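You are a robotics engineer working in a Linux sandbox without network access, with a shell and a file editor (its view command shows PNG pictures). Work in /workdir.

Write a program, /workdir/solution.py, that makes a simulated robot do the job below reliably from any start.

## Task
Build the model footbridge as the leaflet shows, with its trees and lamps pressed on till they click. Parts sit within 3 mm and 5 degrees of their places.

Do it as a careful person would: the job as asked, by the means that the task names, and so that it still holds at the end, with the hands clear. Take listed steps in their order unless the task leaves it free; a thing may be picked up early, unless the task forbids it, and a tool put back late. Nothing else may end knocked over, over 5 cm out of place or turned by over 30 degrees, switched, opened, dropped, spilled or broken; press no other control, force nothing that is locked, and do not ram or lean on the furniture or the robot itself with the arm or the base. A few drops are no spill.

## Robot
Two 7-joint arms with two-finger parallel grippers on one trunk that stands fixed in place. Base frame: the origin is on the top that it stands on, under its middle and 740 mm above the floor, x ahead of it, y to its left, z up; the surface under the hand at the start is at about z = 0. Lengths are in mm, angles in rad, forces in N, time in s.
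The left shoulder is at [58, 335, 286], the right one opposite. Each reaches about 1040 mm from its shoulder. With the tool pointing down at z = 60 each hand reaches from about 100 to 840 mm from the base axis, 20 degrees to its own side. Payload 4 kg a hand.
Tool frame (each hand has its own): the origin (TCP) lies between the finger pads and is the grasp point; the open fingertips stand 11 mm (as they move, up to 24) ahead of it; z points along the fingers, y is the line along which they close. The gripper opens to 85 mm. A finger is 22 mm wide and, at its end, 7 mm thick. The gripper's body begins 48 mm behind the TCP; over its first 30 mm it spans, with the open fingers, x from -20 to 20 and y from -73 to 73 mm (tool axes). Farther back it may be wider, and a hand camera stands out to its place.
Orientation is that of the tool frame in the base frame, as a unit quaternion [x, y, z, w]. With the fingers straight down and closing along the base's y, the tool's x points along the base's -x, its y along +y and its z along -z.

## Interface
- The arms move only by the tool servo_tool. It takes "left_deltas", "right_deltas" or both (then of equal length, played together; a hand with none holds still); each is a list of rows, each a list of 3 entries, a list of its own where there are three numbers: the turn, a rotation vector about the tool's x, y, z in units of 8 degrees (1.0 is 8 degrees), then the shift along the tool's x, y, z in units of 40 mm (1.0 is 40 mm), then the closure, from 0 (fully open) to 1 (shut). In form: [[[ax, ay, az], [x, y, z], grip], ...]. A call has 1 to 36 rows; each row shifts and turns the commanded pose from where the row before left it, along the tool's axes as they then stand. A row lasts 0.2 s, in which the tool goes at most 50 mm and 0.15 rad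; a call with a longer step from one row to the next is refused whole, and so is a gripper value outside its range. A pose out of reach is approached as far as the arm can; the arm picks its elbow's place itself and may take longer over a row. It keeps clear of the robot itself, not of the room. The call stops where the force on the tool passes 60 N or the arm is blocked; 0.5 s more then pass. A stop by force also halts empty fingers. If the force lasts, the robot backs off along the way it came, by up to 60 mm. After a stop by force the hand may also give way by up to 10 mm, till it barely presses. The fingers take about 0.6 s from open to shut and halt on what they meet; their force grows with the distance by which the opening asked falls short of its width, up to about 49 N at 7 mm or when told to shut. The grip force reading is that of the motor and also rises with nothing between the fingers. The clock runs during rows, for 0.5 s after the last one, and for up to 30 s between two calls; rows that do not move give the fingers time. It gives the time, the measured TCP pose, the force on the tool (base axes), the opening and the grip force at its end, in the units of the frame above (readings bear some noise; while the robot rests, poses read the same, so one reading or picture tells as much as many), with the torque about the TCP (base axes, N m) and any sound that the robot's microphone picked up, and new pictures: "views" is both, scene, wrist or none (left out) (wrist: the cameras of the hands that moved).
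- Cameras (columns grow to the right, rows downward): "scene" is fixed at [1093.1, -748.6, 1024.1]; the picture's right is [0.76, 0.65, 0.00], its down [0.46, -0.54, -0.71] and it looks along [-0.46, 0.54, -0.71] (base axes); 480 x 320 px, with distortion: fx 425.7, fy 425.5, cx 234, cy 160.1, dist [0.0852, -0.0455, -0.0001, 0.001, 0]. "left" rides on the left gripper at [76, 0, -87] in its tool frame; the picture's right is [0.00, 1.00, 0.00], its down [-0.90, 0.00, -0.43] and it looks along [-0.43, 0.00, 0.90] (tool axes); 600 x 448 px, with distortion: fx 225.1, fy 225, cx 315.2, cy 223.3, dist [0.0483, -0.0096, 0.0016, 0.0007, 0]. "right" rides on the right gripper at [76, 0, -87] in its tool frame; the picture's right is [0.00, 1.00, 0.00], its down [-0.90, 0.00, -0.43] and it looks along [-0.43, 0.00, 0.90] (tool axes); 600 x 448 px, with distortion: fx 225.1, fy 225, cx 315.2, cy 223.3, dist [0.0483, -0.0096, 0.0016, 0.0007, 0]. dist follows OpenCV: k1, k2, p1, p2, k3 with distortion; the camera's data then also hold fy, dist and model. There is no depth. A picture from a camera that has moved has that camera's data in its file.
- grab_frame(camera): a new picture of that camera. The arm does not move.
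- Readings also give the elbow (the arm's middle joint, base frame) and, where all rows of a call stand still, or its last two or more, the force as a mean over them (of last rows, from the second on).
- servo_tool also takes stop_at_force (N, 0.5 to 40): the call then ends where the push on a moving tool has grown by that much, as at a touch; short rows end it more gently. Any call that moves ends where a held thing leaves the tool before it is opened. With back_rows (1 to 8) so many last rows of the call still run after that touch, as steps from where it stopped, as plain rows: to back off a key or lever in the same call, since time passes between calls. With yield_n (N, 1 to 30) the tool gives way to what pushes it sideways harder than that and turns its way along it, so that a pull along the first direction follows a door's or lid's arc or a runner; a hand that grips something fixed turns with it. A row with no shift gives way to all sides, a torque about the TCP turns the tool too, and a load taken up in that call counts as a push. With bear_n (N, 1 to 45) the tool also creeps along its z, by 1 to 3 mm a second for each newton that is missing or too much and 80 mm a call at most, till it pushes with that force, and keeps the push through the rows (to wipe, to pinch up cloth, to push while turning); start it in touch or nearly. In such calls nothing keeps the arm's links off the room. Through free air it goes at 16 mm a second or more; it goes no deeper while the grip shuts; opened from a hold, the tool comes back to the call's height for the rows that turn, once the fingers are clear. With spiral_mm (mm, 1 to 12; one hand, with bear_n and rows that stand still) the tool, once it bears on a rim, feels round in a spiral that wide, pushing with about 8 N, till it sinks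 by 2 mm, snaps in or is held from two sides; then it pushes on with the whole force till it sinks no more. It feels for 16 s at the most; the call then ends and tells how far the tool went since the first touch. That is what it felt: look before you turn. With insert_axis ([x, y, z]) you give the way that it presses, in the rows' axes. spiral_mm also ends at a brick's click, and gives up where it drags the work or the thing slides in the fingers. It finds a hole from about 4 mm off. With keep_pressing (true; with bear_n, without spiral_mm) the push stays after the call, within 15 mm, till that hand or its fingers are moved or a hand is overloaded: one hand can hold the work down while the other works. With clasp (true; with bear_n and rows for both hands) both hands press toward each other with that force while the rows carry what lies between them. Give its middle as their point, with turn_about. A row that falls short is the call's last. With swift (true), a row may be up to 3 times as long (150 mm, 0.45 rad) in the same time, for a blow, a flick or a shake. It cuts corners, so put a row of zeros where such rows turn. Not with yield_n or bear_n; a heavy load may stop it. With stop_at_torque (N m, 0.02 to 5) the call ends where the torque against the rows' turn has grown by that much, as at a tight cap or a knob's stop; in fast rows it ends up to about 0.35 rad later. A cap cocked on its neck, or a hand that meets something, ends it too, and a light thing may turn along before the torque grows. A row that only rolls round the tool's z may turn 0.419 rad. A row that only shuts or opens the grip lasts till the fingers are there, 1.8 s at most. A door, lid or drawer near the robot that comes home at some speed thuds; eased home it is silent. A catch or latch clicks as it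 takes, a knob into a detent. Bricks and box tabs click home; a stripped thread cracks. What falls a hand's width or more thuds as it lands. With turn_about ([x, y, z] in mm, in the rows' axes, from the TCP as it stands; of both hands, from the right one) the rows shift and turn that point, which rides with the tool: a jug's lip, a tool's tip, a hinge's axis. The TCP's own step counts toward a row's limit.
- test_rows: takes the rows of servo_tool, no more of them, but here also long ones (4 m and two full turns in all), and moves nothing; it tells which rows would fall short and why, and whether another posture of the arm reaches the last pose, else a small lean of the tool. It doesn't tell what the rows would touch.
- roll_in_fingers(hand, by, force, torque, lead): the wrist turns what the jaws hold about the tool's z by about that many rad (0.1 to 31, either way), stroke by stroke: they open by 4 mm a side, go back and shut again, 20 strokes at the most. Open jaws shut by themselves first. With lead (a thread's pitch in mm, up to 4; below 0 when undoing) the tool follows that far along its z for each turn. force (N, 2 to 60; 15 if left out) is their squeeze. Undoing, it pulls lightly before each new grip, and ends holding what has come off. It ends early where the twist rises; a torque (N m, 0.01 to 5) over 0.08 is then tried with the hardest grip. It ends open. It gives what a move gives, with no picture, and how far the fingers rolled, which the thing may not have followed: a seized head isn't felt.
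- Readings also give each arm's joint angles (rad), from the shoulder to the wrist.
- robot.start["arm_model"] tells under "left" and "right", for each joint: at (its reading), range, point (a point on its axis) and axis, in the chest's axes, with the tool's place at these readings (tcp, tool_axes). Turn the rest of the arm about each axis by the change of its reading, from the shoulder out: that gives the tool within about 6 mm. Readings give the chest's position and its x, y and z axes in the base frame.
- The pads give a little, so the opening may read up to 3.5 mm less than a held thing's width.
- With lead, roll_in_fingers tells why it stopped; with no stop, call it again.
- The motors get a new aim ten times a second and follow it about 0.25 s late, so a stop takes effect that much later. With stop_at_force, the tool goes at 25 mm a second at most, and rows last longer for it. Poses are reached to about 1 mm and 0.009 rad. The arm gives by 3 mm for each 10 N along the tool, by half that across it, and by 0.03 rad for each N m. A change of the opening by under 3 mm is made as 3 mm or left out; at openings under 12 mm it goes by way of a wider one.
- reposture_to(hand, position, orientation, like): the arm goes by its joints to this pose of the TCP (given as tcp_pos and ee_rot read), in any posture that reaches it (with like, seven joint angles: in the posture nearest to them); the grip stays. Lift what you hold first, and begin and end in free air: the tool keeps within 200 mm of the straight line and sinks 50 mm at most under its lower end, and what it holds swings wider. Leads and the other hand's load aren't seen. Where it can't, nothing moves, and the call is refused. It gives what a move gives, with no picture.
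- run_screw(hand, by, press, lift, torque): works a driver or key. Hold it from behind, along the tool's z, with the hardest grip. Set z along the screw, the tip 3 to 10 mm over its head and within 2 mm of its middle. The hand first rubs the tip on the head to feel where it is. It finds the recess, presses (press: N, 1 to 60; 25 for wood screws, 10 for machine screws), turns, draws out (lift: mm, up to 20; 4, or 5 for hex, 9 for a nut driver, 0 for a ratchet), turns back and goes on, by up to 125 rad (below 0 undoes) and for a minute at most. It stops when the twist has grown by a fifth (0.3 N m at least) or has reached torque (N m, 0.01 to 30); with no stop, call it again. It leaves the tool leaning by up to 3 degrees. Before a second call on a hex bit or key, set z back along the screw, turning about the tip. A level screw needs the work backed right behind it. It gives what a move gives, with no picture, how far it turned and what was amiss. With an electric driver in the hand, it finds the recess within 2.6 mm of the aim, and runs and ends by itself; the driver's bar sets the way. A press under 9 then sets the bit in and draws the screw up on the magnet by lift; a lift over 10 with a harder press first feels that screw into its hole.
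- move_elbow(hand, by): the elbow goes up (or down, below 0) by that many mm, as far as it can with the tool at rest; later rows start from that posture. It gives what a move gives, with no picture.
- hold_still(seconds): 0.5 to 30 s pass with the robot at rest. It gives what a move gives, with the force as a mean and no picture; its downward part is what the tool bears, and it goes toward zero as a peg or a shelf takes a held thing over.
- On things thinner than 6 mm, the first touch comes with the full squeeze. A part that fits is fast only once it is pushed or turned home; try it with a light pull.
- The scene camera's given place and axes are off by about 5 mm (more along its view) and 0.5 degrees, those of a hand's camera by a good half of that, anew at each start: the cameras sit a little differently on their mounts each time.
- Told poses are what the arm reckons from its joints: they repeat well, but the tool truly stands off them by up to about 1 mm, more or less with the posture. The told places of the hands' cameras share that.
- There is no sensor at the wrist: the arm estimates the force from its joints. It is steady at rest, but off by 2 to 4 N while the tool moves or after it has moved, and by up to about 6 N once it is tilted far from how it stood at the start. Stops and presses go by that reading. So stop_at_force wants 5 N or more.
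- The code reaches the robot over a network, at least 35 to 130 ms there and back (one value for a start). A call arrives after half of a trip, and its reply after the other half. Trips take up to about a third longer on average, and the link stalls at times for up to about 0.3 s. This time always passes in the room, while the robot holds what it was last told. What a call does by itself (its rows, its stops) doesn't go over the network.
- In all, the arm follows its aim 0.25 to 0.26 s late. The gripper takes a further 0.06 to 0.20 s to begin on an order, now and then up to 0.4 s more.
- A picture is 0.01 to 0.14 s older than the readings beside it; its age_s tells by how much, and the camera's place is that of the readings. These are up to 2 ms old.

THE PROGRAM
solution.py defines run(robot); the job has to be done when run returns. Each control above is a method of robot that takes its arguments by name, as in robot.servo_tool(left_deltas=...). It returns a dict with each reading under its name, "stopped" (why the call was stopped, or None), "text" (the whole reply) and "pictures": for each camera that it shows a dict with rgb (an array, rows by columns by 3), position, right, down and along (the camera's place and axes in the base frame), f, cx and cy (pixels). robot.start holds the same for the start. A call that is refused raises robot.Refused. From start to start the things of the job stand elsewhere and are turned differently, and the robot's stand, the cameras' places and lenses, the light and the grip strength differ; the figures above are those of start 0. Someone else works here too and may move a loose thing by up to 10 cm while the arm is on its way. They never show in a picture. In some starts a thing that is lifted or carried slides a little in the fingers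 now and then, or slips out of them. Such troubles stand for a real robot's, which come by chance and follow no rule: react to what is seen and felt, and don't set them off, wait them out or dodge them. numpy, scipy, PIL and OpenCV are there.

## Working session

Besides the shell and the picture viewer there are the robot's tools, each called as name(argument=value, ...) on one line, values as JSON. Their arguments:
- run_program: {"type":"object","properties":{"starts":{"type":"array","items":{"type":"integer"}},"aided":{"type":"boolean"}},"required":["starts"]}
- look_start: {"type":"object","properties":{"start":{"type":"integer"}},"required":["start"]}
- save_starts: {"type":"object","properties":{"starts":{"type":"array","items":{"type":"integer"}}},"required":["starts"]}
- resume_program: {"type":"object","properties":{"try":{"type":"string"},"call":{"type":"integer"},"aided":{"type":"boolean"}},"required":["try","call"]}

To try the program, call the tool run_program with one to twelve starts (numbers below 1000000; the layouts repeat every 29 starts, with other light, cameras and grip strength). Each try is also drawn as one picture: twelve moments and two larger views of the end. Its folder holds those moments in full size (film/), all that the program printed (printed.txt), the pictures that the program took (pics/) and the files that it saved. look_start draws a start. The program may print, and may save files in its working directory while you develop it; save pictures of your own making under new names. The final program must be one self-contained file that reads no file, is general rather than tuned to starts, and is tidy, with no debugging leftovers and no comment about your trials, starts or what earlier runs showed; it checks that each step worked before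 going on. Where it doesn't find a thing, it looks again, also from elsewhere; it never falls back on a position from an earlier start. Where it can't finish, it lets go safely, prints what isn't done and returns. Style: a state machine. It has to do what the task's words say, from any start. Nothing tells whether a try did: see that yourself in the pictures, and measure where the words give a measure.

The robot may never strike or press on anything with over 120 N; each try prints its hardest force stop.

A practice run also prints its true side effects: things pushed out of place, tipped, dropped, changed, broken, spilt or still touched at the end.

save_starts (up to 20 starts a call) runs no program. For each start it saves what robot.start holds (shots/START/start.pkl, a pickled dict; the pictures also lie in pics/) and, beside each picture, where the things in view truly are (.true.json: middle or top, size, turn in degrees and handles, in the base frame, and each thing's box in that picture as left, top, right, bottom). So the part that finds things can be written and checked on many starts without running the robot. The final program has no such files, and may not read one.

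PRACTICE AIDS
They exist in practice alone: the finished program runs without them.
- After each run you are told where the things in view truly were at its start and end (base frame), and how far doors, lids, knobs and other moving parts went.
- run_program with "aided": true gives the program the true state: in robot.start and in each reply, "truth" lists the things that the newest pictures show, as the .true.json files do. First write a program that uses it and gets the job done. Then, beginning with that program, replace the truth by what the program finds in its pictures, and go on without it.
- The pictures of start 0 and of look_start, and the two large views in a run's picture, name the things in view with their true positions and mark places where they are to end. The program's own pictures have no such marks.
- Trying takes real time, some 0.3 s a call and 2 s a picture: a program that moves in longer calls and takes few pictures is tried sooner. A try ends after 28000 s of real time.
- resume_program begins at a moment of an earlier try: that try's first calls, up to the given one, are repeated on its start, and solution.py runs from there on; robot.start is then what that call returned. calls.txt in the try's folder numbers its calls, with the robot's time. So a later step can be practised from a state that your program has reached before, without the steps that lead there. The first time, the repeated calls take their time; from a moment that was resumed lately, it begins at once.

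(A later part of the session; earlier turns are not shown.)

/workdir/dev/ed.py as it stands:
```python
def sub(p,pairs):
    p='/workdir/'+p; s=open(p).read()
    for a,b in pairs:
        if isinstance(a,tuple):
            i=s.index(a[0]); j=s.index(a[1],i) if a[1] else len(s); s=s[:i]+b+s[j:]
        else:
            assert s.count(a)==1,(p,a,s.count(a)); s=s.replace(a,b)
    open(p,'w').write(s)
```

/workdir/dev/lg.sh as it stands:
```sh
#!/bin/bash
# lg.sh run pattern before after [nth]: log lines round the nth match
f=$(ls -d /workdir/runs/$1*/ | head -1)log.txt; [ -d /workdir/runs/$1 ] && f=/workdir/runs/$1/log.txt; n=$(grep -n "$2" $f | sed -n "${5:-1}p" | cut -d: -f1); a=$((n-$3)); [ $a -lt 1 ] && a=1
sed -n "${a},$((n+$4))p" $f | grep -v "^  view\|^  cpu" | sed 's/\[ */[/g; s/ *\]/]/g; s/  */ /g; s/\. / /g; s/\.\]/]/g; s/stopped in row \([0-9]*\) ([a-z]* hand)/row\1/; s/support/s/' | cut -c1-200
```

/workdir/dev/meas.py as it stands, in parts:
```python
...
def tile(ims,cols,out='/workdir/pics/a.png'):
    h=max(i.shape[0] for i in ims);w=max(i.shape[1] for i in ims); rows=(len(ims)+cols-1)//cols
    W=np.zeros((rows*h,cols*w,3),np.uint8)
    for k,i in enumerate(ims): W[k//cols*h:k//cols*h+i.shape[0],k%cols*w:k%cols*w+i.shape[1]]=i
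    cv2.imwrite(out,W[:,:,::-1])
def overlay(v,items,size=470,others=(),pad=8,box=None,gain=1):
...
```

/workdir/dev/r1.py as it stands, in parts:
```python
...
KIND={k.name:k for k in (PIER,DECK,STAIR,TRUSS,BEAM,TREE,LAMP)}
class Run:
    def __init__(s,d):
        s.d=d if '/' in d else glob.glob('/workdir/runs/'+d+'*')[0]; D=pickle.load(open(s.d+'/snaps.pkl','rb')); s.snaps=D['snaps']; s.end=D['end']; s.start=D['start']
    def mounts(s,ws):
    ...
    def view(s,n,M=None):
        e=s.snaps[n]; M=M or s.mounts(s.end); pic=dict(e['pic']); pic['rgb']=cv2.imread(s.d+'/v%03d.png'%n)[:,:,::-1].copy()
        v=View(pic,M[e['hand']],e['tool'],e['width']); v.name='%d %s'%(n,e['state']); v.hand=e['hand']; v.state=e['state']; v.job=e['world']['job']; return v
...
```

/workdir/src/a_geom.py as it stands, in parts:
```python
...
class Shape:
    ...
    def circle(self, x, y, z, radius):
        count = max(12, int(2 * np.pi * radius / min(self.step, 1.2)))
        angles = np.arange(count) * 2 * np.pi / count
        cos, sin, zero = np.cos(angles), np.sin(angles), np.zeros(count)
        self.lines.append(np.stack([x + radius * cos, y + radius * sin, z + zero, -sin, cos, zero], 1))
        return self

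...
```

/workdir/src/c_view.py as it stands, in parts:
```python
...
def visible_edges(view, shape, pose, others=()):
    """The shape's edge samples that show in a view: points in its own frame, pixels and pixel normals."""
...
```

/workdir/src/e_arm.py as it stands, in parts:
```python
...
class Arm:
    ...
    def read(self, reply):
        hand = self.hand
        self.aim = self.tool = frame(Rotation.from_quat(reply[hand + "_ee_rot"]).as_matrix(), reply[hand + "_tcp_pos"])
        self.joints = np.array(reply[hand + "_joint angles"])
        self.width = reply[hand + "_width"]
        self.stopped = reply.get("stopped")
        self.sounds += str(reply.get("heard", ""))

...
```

View /workdir/pics/a.png

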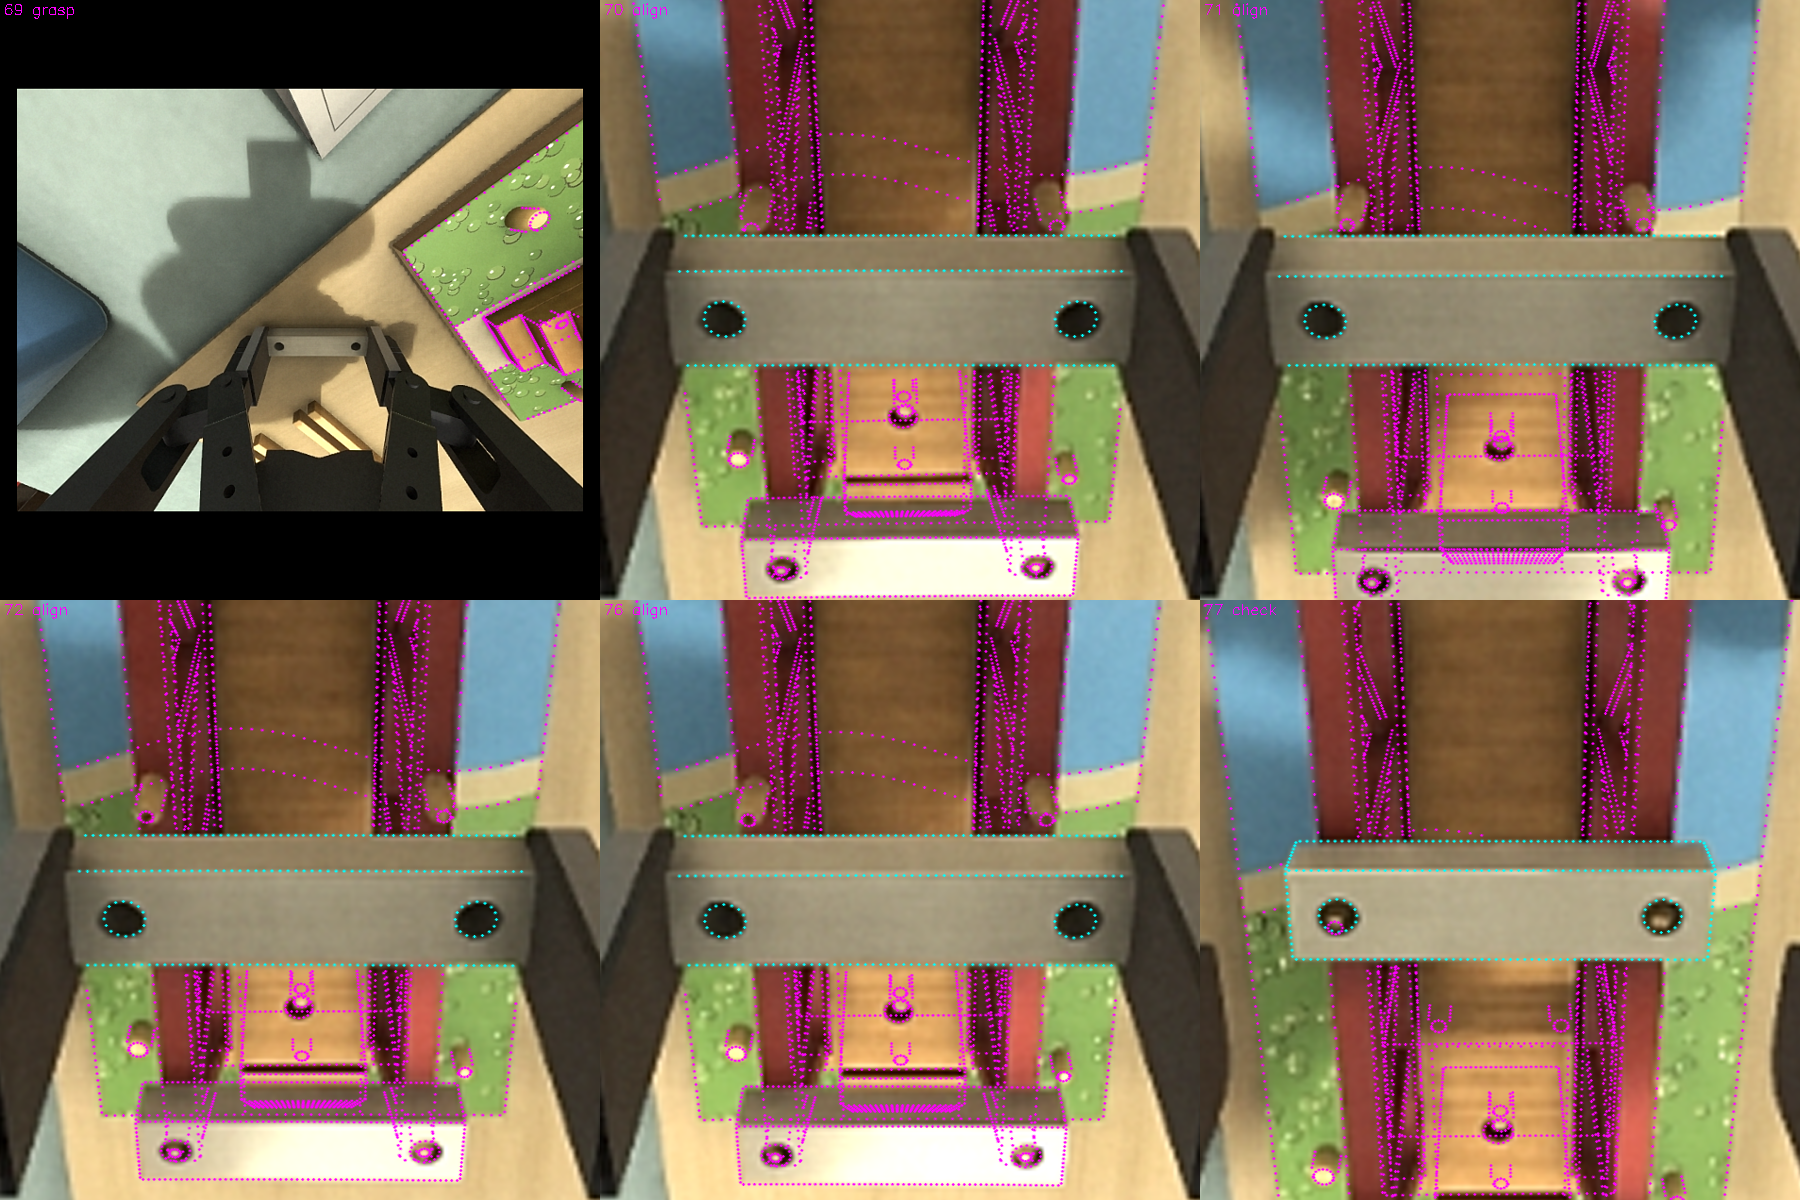

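```bash
cd /workdir && dev/lg.sh 010_start0 "plan stair" 8 50 1 | tail -48; grep -H "SLID" runs/010_*/log.txt | sed 's/runs.010_//; s/.log.txt://; s/\[ */[/g; s/ *\]/]/g; s/  */ /g; s/from planned.*change//' | cut -c1-110 | grep -v start0
```

```text
 refit pier [-105.3 -0.2 -0.3] e[0 -0.3 0.2] s 0.8
 refit deck [-0.3 -0.2 36.4] e[1.1 0 -0] s 0.75
CHOOSE
 plan stair [399 366 31] left place 3 cost 30 width 34 open 52/42 lean 23/0 cam 45/-90 tcp in part [6 0 30.38]
APPROACH
 t217.9 r tcp[406.7 -515.3 330.1] w84.8 g0 F[-1 1 0] 
 t221.3 l tcp[385.7 388.9 91.5] w60.5 g0 F[2 0 1] 
 settle: change 1.9 2.1 s 0.67 468
GRASP
 t222.6 l tcp[381.8 388.7 89.6] w52.4 g0 F[2 0 -1] 
 t226.6 l tcp[400.6 369.7 32.3] w52.4 g0 F[0 1 -0] 
 t227.6 l tcp[400.7 369.8 32.4] w37.3 g0 F[0 1 -0] 
 t229.0 l tcp[400.6 369.8 32.3] w34.0 g49 F[0 1 -0] 
 grip: change [-0.29 0.09 -0.31] r[0.21 0.16 0.1] s 0.70
 t230.7 l tcp[400.9 370 53.9] w34.0 g49 F[2 0 -1] 
CARRY
 t236.9 l tcp[455.3 82 79.9] w34.0 g49 F[2 -0 -0] 
ALIGN
 hold: from planned [2.79 0.02 0.52] r[-0.13 8.61 0.01] change [2.64 0.03 2.9] r[0.02 8.39 0.02] s 0.77 SLID
 baseboard [454.3 -69.9 27.9] e[-0.1 0 89.9] s 0.76 564
 SETBACK the stair slid in the fingers
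CARRY
 t239.8 l tcp[455 84.5 81.5] w34.0 g49 F[-0 0 -1] 
ALIGN
 hold: from planned [2.8 -0.06 0.51] r[-0.09 8.61 0.03] change [0.01 -0.07 -0.01] r[0.04 -0 0.02] s 0.74 
 baseboard [454.3 -69.7 27.7] e[-0.1 0 89.9] s 0.75 555
 t241.5 l tcp[455.5 84.2 70.9] w34.0 g49 F[-0 -2 1] off [0.12 -1.04 11.96] 0.33 
SEAT
 t243.5 l tcp[455 84.6 66.3] w34.0 g49 F[-0 -1 1] off [0.52 -0.54 7.36] 0.25 row7: touch 
 t245.1 l tcp[455.3 84.2 76.5] w34.0 g48 F[-1 -0 -0] off [0.11 -0.85 17.56] 0.33 
 SETBACK the stair stood on a rim
ALIGN
 hold: from planned [2.85 -0.04 0.48] r[-0.04 8.62 0.04] change [0.05 0.02 -0.02] r[0.05 0.02 -0] s 0.74 
 baseboard [454.3 -69.8 27.9] e[-0.1 0 89.9] s 0.76 549
 t246.9 l tcp[454.1 84.3 69.9] w34.0 g49 F[0 -1 1] off [0.29 0.35 10.73] 0.21 
SEAT
 t248.9 l tcp[454.4 84.2 66.3] w34.0 g48 F[-1 -0 1] off [0.15 0.01 7.13] 0.39 row7: touch 
 t266.1 l tcp[452.2 83.5 65] w34.0 g49 F[-1 -5 8] off [-1 2.03 5.79] 1.42 {'the left tool went since the first touch': [-2.3, -0.5, -1.1]}
 t267.7 l tcp[450.6 88.9 72.6] w34.0 g49 F[0 -1 -1] off [5.06 3.86 13.46] 0.40 
 SETBACK the stair stood on a rim
ALIGN
 hold: from planned [1.56 0.18 -0] r[0.24 8.1 -0.11] change [-1.28 0.23 -0.51] r[0.27 -0.52 -0.16] s 0.71 
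 baseboard [454.4 -69.5 27.8] e[-0.1 -0 89.8] s 0.75 537
 t269.4 l tcp[454.9 82.7 69.5] w34.0 g48 F[-1 -0 -1] off [-0.47 -0.19 11.01] 0.48 
SEAT
 t271.3 l tcp[455 82.2 65.3] w34.0 g49 F[-1 -0 -0] off [-0.97 -0.29 6.81] 0.48 row7: touch 
 t278.1 l tcp[454.5 80.2 56.2] w34.0 g49 F[-1 -1 1] off [-4.24 0.38 -2.44] 2.74 row10: it sank and bears again, or is held from two sides {'the left tool went since the first touch': [-0.6, -1.9, -8.6
RELEASE
start18 hold:  [-0.06 0.06 1.08] r[-0. -3.17 -0.07] support 0.71 SLID
start18 hold:  [3.21 -0.49 -0.75] r[0.12 4.13 -0.36] support 0.86 SLID
start18 hold:  [-2.01 0.09 1.11] r[0.02 3.92 0.] support 0.68 SLID
start18 hold:  [-2.36 0.15 1.17] r[0.1 3.81 -0.22] support 0.75 SLID
start18 hold:  [-1.37 -0.15 2.74] r[-0. -0.52 -0.02] support 0.89 SLID
start18 hold:  [-1.22 0.46 1.19] r[-0.06 0.14 -0.01] support 0.89 SLID
start2 hold:  [2.45 -0.14 5.36] r[-0.34 -7.27 0.28] support 0.60 SLID
start2 hold:  [-2.18 0.04 1.38] r[-0.18 3.47 0.14] support 0.68 SLID
start2 hold:  [0.65 -0.01 1.14] r[0.02 -4.75 -0.05] support 0.71 SLID
start2 hold:  [1.97 -0.76 -6.35] r[0.62 -35.98 0.13] support 0.43 SLID
start2 hold:  [3.38 0.07 16.5] r[0.06 -7.67 0.03] support 0.65 SLID
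start2 hold:  [-1.7 -0.05 3.2] r[0.07 -0.65 -0.05] support 0.84 SLID
start2 hold:  [4.62 0.53 -0.33] r[-0.6 -30.73 -0.18] support 0.43 SLID
start2 hold:  [-8.68 -0.64 -11.11] r[0.08 -13.02 0.24] support 0.67 SLID
start25 hold:  [-0.41 -0.1 6.35] r[-0.12 0.61 0.3] support 0.72 SLID
start25 hold:  [-0.92 -0.47 -6.35] r[-1.23 5.22 0.91] support 0.60 SLID
start25 hold:  [-0.12 0.55 -5.33] r[1.82 -1.97 -1.62] support 0.53 SLID
start25 hold:  [0.01 -0.04 -5.29] r[-0.42 -0.96 0.07] support 0.57 SLID
start25 hold:  [0.64 0. 0.82] r[0. -4.37 -0.09] support 0.76 SLID
start3 hold:  [3.39 -0.44 0.01] r[-0. 5.42 -0.2] support 0.79 SLID
start3 hold:  [0.55 0.02 1.25] r[-0.11 1.64 -0.16] support 0.61 SLID
start3 hold:  [-0.22 0.09 1.75] r[-0.48 -2.43 0.11] support 0.74 SLID
start3 hold:  [-1.51 -0.06 2.03] r[-0.09 2.66 0.21] support 0.66 SLID
```

```bash
cd /workdir && awk 'NR>=173 && NR<=232' runs/010_start0/log.txt | grep "view" | tr '\n' ' '; echo; awk 'NR>=237 && NR<=285' runs/010_start18/log.txt | grep "view" | tr '\n' ' '; echo;  awk 'NR>=240 && NR<=299' runs/010_start3/log.txt | grep "view" | tr '\n' ' '; echo; awk 'NR>=241 && NR<=291' runs/010_start25/log.txt | grep "view" | tr '\n' ' '; dev/lg.sh 010_start18 "plan stair" 0 50 2 | grep "hold\|grip\|settle\|touch\|plan\|refit";  dev/lg.sh 010_start3 "plan stair" 0 58 1 | grep "hold\|grip\|settle\|touch\|plan\|refit"; dev/lg.sh 010_start25 "plan stair" 0 50 3 | grep "hold\|grip\|settle\|touch\|plan\|refit"
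```

```text
  view 35 left   view 36 left   view 37 left   view 38 left   view 39 left   view 40 left   view 41 left 
  view 44 left   view 45 left   view 46 left   view 47 left   view 48 left   view 49 left 
  view 45 left   view 46 left   view 47 left   view 48 left   view 49 left   view 50 left   view 51 left 
  view 44 right   view 45 right   view 46 right   view 47 right   view 48 right   view 49 right   view 50 right  plan stair [518 193 37] left place 3 cost 26 width 34 open 52/42 lean 0/0 cam 90/-90 tcp in part [6 0 30.38]
 settle: change 0.7 0.3 s 0.67 459
 grip: change [-0.68 1.03 -0.27] r[-0.11 0.21 0.1] s 0.63
 hold: from planned [2.27 -0.24 -0.62] r[-0.06 4.42 0.02] change [3.21 -0.49 -0.75] r[0.12 4.13 -0.36] s 0.86 SLID
 hold: from planned [2.31 -0.26 -0.68] r[0.01 4.39 0.05] change [0.05 -0.03 -0.06] r[0.07 -0.04 0.02] s 0.83 
 t298.0 l tcp[454.8 83.7 67.5] w33.9 g51 F[1 0 2] off [0.13 -0.57 9.6] 0.27 row4: touch 
 hold: from planned [2.33 -0.23 -0.71] r[0.05 4.4 0.06] change [0.02 0.03 -0.03] r[0.05 0.02 0.01] s 0.82 
 t302.7 l tcp[454.5 83.8 67.4] w33.9 g51 F[1 1 2] off [0.35 0.03 9.44] 0.40 row5: touch 
 t308.9 l tcp[454.6 79.4 59.7] w33.9 g51 F[1 1 0] off [-4.73 -0.39 1.67] 1.23 row10: it sank and bears again, or is held from two sides {'the left tool went since the first touch': [-0.2, -4.2, -7.7]}
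 refit stair [157.3 0.4 0.1] e[0.1 -0.1 -179.9] s 0.63
 plan stair [399 334 38] left place 3 cost 27 width 34 open 52/42 lean 0/0 cam -54/-90 tcp in part [6 0 30.38]
 settle: change 0.8 0.3 s 0.65 459
 grip: change [-0.29 0.29 0.11] r[-0.1 0.06 -0.16] s 0.67
 hold: from planned [3.6 -0.52 -0.48] r[0.09 5.37 -0.37] change [3.39 -0.44 0.01] r[-0 5.42 -0.2] s 0.79 SLID
 hold: from planned [3.68 -0.56 -0.56] r[0.14 5.36 -0.34] change [0.08 -0.04 -0.08] r[0.05 -0.02 0.03] s 0.78 
 t317.0 l tcp[455.6 85.2 67.4] w34.1 g50 F[1 0 0] off [0.13 -0.55 9.52] 0.26 row5: touch 
 hold: from planned [3.66 -0.55 -0.58] r[0.14 5.36 -0.32] change [-0.02 0.01 -0.02] r[0 -0 0.02] s 0.80 
 t322.0 l tcp[454.8 85.4 67.3] w34.1 g49 F[1 -1 1] off [0.01 -0.18 9.26] 0.34 row5: touch 
 t339.2 l tcp[457.5 84.7 67.3] w34.1 g49 F[0 2 7] off [-0.71 -2.9 9.26] 1.15 {'the left tool went since the first touch': [2.8, -0.6, 0.0]}
 hold: from planned [3.65 -0.54 -0.7] r[0.11 5.29 -0.32] change [-0.01 0.01 -0.12] r[-0.03 -0.06 0.01] s 0.81 
 t344.1 l tcp[454.8 85.3 67.2] w34.1 g50 F[0 -1 -0] off [0.04 0.35 9.35] 0.28 row4: touch 
 t355.6 l tcp[455.2 81.4 59] w34.1 g50 F[1 -1 1] off [-5.31 0.07 1.08] 2.78 row10: it sank and bears again, or is held from two sides {'the left tool went since the first touch': [0.3, -3.8, -8.3]}
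 refit stair [157.4 0.1 -0] e[0.1 0 -179.4] s 0.58
 plan stair [579 -213 37] right place 3 cost 27 width 34 open 52/42 lean 0/0 cam -56/93 tcp in part [14 0 41.38]
 settle: change 1.0 0.1 s 0.43 457
 grip: change [-0.29 0.14 -0.11] r[-0.17 0.03 -0.03] s 0.58
 hold: from planned [-1.18 -0.17 -5.92] r[-1.24 5.3 1.15] change [-0.92 -0.47 -6.35] r[-1.23 5.22 0.91] s 0.60 SLID
 hold: from planned [-1.09 0.6 -11.29] r[0.64 3.32 -0.41] change [-0.12 0.55 -5.33] r[1.82 -1.97 -1.62] s 0.53 SLID
 hold: from planned [-0.9 0.48 -16.6] r[0.22 2.36 -0.35] change [0.01 -0.04 -5.29] r[-0.42 -0.96 0.07] s 0.57 SLID
 hold: from planned [-0.86 0.44 -16.55] r[0.18 2.32 -0.21] change [0.02 -0.03 0.06] r[-0.03 -0.05 0.14] s 0.56 
 t307.5 r tcp[577.1 -198.5 52.5] w34.0 g37 F[1 -1 1] off [-0.01 0.08 15.58] 0.23 row3: touch 
 refit stair [68.4 126.6 -15.7] e[-0.2 -0.2 179.9] s 0.45
 plan stair [578 -214 37] right place 3 cost 25 width 34 open 52/42 lean 0/0 cam 93/93 tcp in part [14 0 41.38]
```

```bash
cd /workdir && cat > dev/r5.py <<'E'
exec(open('/workdir/dev/r1.py').read())
# r5.py size run:n run:n ... : the raw crop round the held part, with the hold as planned (cyan) and as measured (magenta)
size=int(A2[0]); ims=[]; R={}
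for a in A2[1:]:
    name,n=a.split(':'); n=int(n); r=R.setdefault(name,None) or Run(name); R[name]=r
    v=r.view(n); j=v.job; j2=(r.snaps[n+1]['world'] if n+1<len(r.snaps) else r.end)['job']; k=KIND[j['kind']]
    pose=v.tool@j['planned']; u=visible_edges(v,k.shape,pose)[1]; c=(u.min(0)+u.max(0))/2; rad=(u.max(0)-u.min(0)).max()/2+22
    im=overlay(v,[(k.shape,pose)],size,box=(*c,rad),gain=1.3); sc=size/(2*rad)
    for p in (visible_edges(v,k.shape,v.tool@j2['held'])[1]-c)*sc+size/2: cv2.circle(im,tuple(np.round(p*16).astype(int)),14,(255,0,255),-1,cv2.LINE_AA,4)
    ims.append(im)
tile(ims,min(len(ims),1800//size))
E
python3 dev/r5.py 600 010_start0:36 010_start0:37 010_start18:45 010_start18:46 010_start25:45 010_start25:46 >/dev/null; echo ok
```

```text
ok
```

View /workdir/pics/a.png

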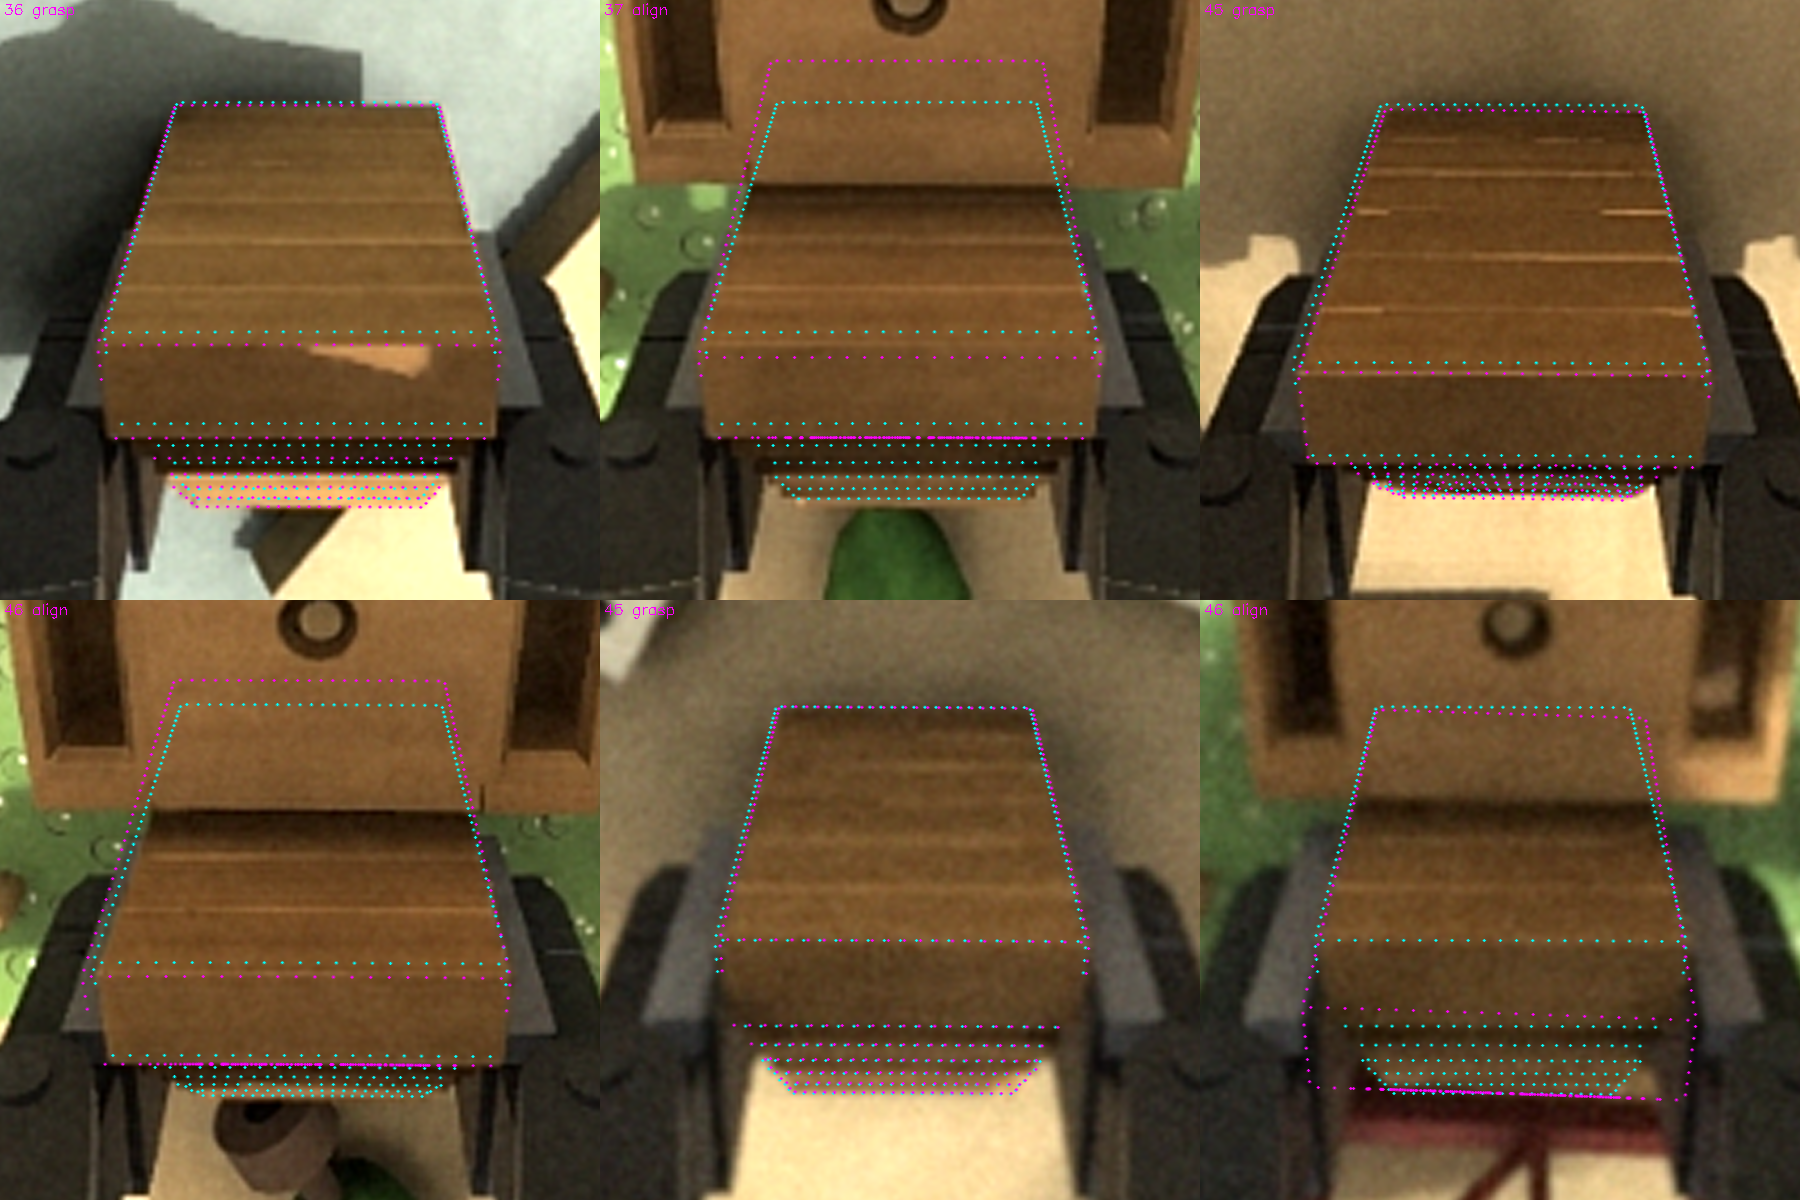

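```bash
cd /workdir && for s in 2 3 18 25; do awk -v s=$s '/  view/{v=$2} /^GRASP/{g=1} g&&/  view/{gv=$2;g=0} /  plan/{k=$2} /SLID/{print s,k,gv,v}' runs/010_start$s/log.txt; done | tr '\n' ';'; grep -l "SLID\|slid" runs/00[789]*/log.txt
```

```text
2 stair 39 40;2 cross 58 59;2 cross 63 65;2 lamp 90 92;2 lamp 90 93;2 lamp 101 102;2 lamp 107 109;2 lamp 107 110;3 stair 46 47;3 truss 63 65;3 truss 63 68;3 cross 85 86;18 cross 21 22;18 stair 45 46;18 cross 91 92;18 cross 100 101;18 tree 105 106;18 tree 114 115;25 pier 21 22;25 stair 45 46;25 stair 45 47;25 stair 45 48;25 cross 71 72;runs/009_start0/log.txt
runs/009_start1/log.txt
runs/009_start8/log.txt
```

```bash
cd /workdir && python3 dev/r5.py 450 010_start25:21 010_start25:22 010_start18:105 010_start18:106 010_start18:114 010_start18:115 010_start2:39 010_start2:40 010_start2:101 010_start2:102 010_start3:63 010_start3:68 >/dev/null; echo ok
```

```text
ok
```

View /workdir/pics/a.png

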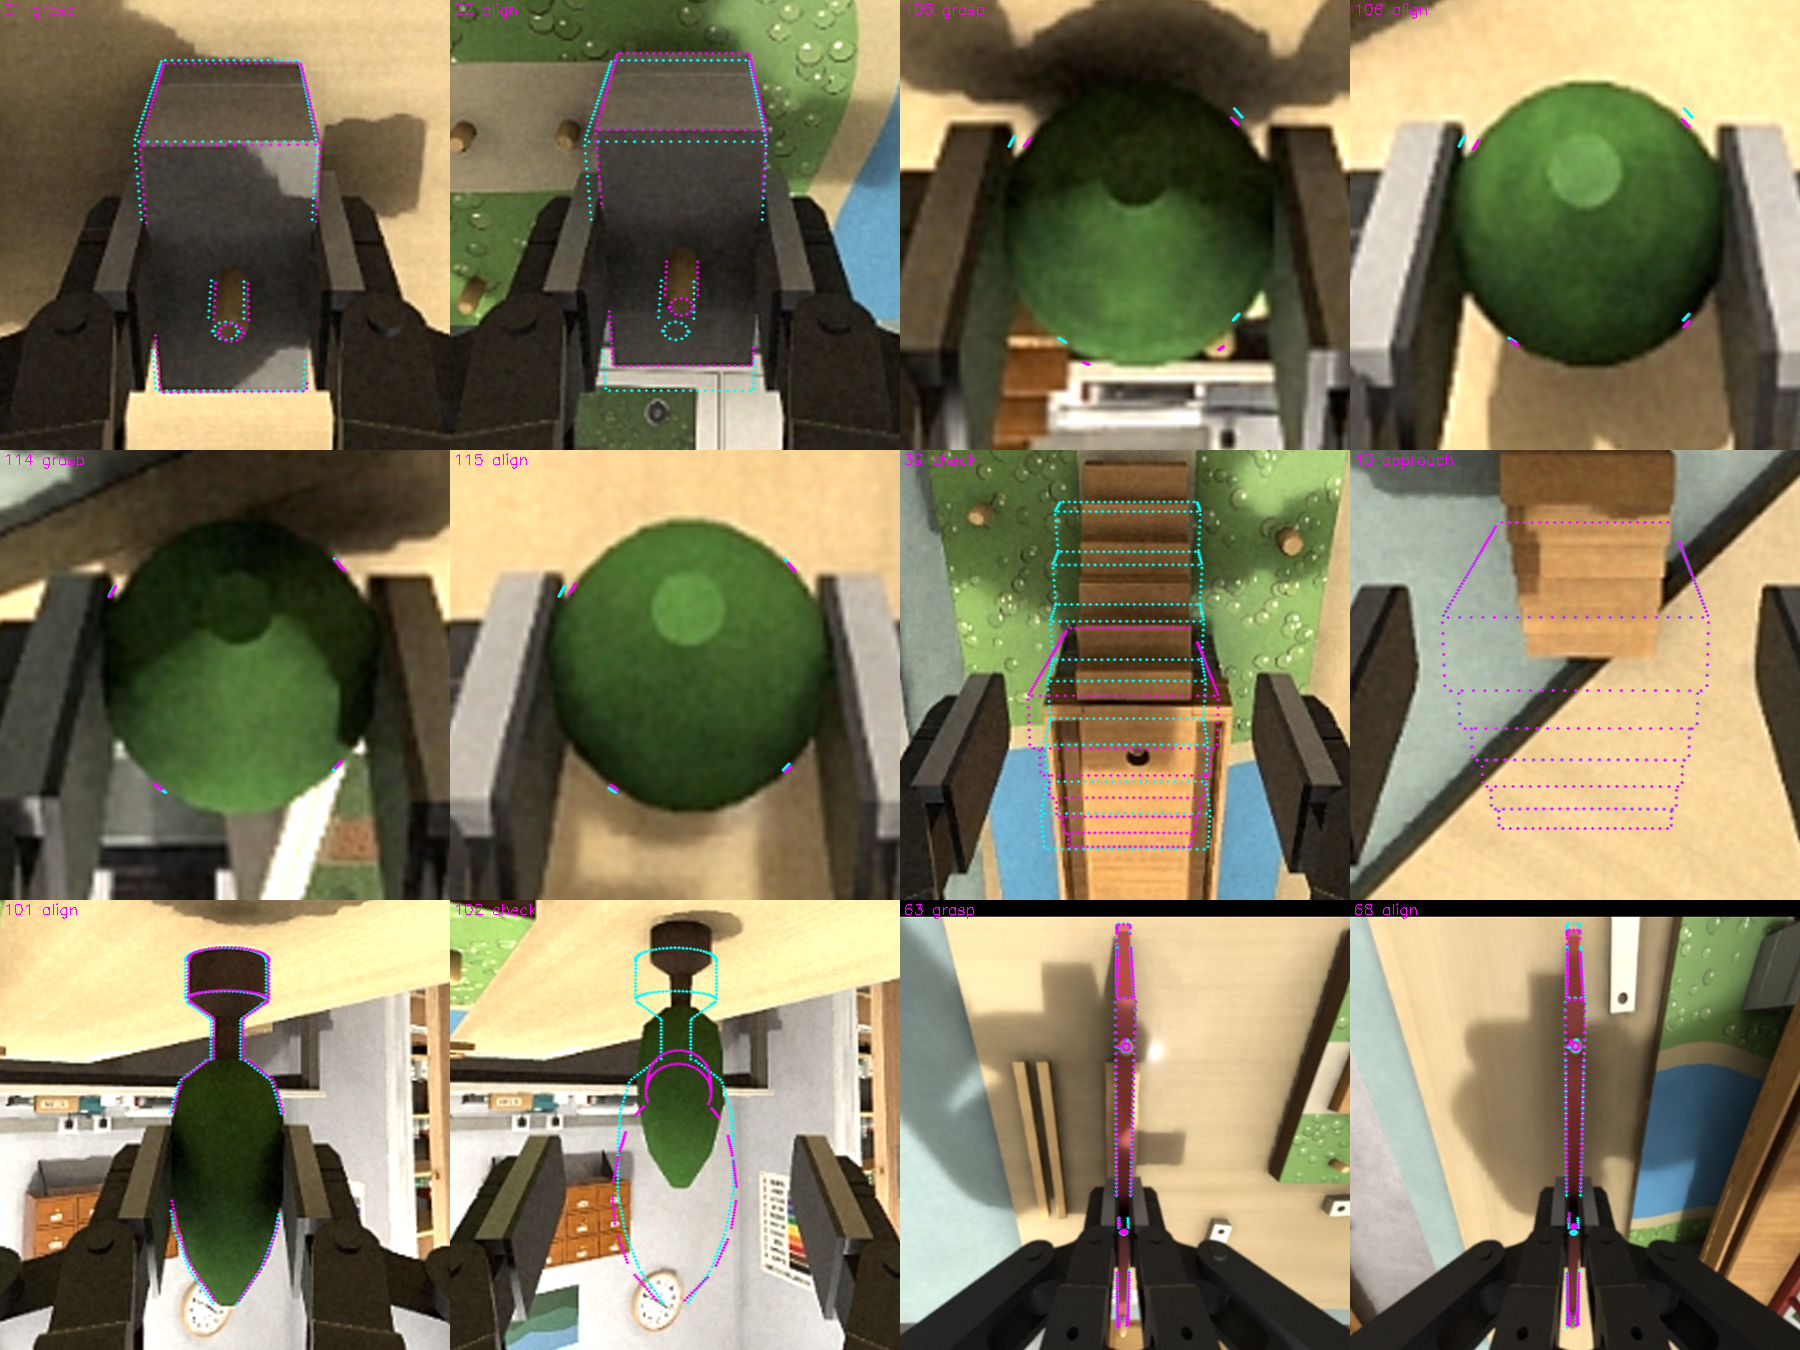

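```bash
cd /workdir && python3 - <<'E'
exec(open('/workdir/dev/ed.py').read())
sub('dev/r1.py',[("glob.glob('/workdir/runs/'+d+'*')[0]","'/workdir/runs/'+d")])
E
grep -H "hold:" runs/009*/log.txt | awk '{print}' | sed 's/runs.//; s/.log.txt://; s/\[ */[/g; s/ *\]/]/g; s/  */ /g; s/from planned.*change//' | grep -i "slid" | cut -c1-100; head -12 dev/meas.py; python3 dev/r5.py 450 010_start2:39 010_start2:40 010_start2:90 010_start2:91 010_start2:92 010_start2:93 010_start2:101 010_start2:102 010_start2:63 010_start2:64 010_start2:65 010_start2:66 >/dev/null
```

```text
009_start0 hold:  [-0.71 0. -0.69] r[-0.12 4.03 0.] support 0.82 SLID
009_start0 hold:  [2.71 -0.05 -1.36] r[-0.26 -8.73 -0.] support 0.82 SLID
009_start0 hold:  [3.19 0.09 -2.59] r[0.2 -8.63 0.04] support 0.72 SLID
009_start0 hold:  [3.3 -0.04 -3.27] r[0.09 -8.26 0.03] support 0.69 SLID
009_start0 hold:  [3.6 0.12 -3.11] r[0.02 -7.57 0.02] support 0.74 SLID
009_start0 hold:  [7.3 0.03 -5.92] r[0.19 1.11 0.1] support 0.78 SLID
009_start0 hold:  [1.8 -0.13 -1.84] r[-0.07 1.81 -0.05] support 0.77 SLID
009_start0 hold:  [-2.05 0.12 -0.03] r[0.37 7.38 -0.02] support 0.79 SLID
009_start0 hold:  [-1.5 -0.13 -0.21] r[-0.46 4.27 0.02] support 0.80 SLID
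009_start1 hold:  [-2.51 -0.02 1.11] r[-0.03 4.57 0.] support 0.80 SLID
009_start1 hold:  [1.08 0.38 -1.] r[1.21 -3.09 -0.07] support 0.82 SLID
009_start1 hold:  [0.27 0.73 0.54] r[2.53 -3.68 0.01] support 0.82 SLID
009_start1 hold:  [0.64 -0.14 1.99] r[2.63 -4.54 0.21] support 0.61 SLID
009_start1 hold:  [1.14 0.93 -1.81] r[2.24 -4.24 0.35] support 0.65 SLID
009_start1 hold:  [1.72 -0.1 -1.2] r[1.58 -4.95 0.38] support 0.73 SLID
009_start1 hold:  [0.3 1.01 -1.03] r[1.53 -3.9 0.49] support 0.68 SLID
009_start1 hold:  [0.59 0.96 -1.55] r[1.01 -2.79 0.38] support 0.69 SLID
009_start1 hold:  [0.83 0.44 -1.42] r[1.03 -2.58 0.45] support 0.73 SLID
009_start1 hold:  [-0.87 -0.14 -1.11] r[-0.45 4.46 0.02] support 0.81 SLID
009_start1 hold:  [-1.71 -0.03 -0.52] r[-0.19 5.1 0.01] support 0.79 SLID
009_start8 hold:  [2.14 -0.03 -0.5] r[-0.02 -4.44 -0.] support 0.79 SLID
009_start8 hold:  [1.99 0.49 -2.67] r[0.29 -15.62 0.07] support 0.35 SLID
009_start8 hold:  [14.5 0.22 -13.81] r[-0.11 -2.73 -0.02] support 0.41 SLID
009_start8 hold:  [-2.48 0.29 -0.92] r[0.03 -6.31 0.03] support 0.41 SLID
009_start8 hold:  [-2.23 -0.09 5.12] r[-0.04 0.13 -0.03] support 0.37 SLID
009_start8 hold:  [9.92 -0.78 8.67] r[-0.02 7.09 -0.21] support 0.49 SLID
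009_start8 hold:  [3.77 0.08 -9.87] r[-0.05 -1.06 0.] support 0.64 SLID
009_start8 hold:  [5.46 -0.08 -12.29] r[-0.12 2.73 -0.06] support 0.70 SLID
import sys,pickle,glob,time
for f in sorted(glob.glob('/workdir/src/*.py')): exec(compile(open(f).read(),f,'exec'))
np.set_printoptions(precision=2, suppress=True, linewidth=160)
def V(f,hand):
    d=pickle.load(open(f,'rb')); L=d['last']
    tool=frame(Rotation.from_quat(L[hand+'_ee_rot']).as_matrix(),L[hand+'_tcp_pos'])
    v=View(d['pic'],MOUNT[hand],tool,L[hand+'_width']); v.name=f.split('/')[-1][:-4]; v.hand=hand; v.last=L
    return v
def ortho(s,T,x0,x1,y0,y1,res):
    xs=np.arange(x0,x1,res);ys=np.arange(y1,y0,-res); gx,gy=np.meshgrid(xs,ys)
    u,ok=s.project(carry(T,np.c_[gx.ravel(),gy.ravel(),0*gx.ravel()])); u[~ok]=-100; u=u.reshape(*gx.shape,2).astype(np.float32)
    return cv2.remap(np.ascontiguousarray(s.rgb),u[...,0],u[...,1],cv2.INTER_CUBIC)
```

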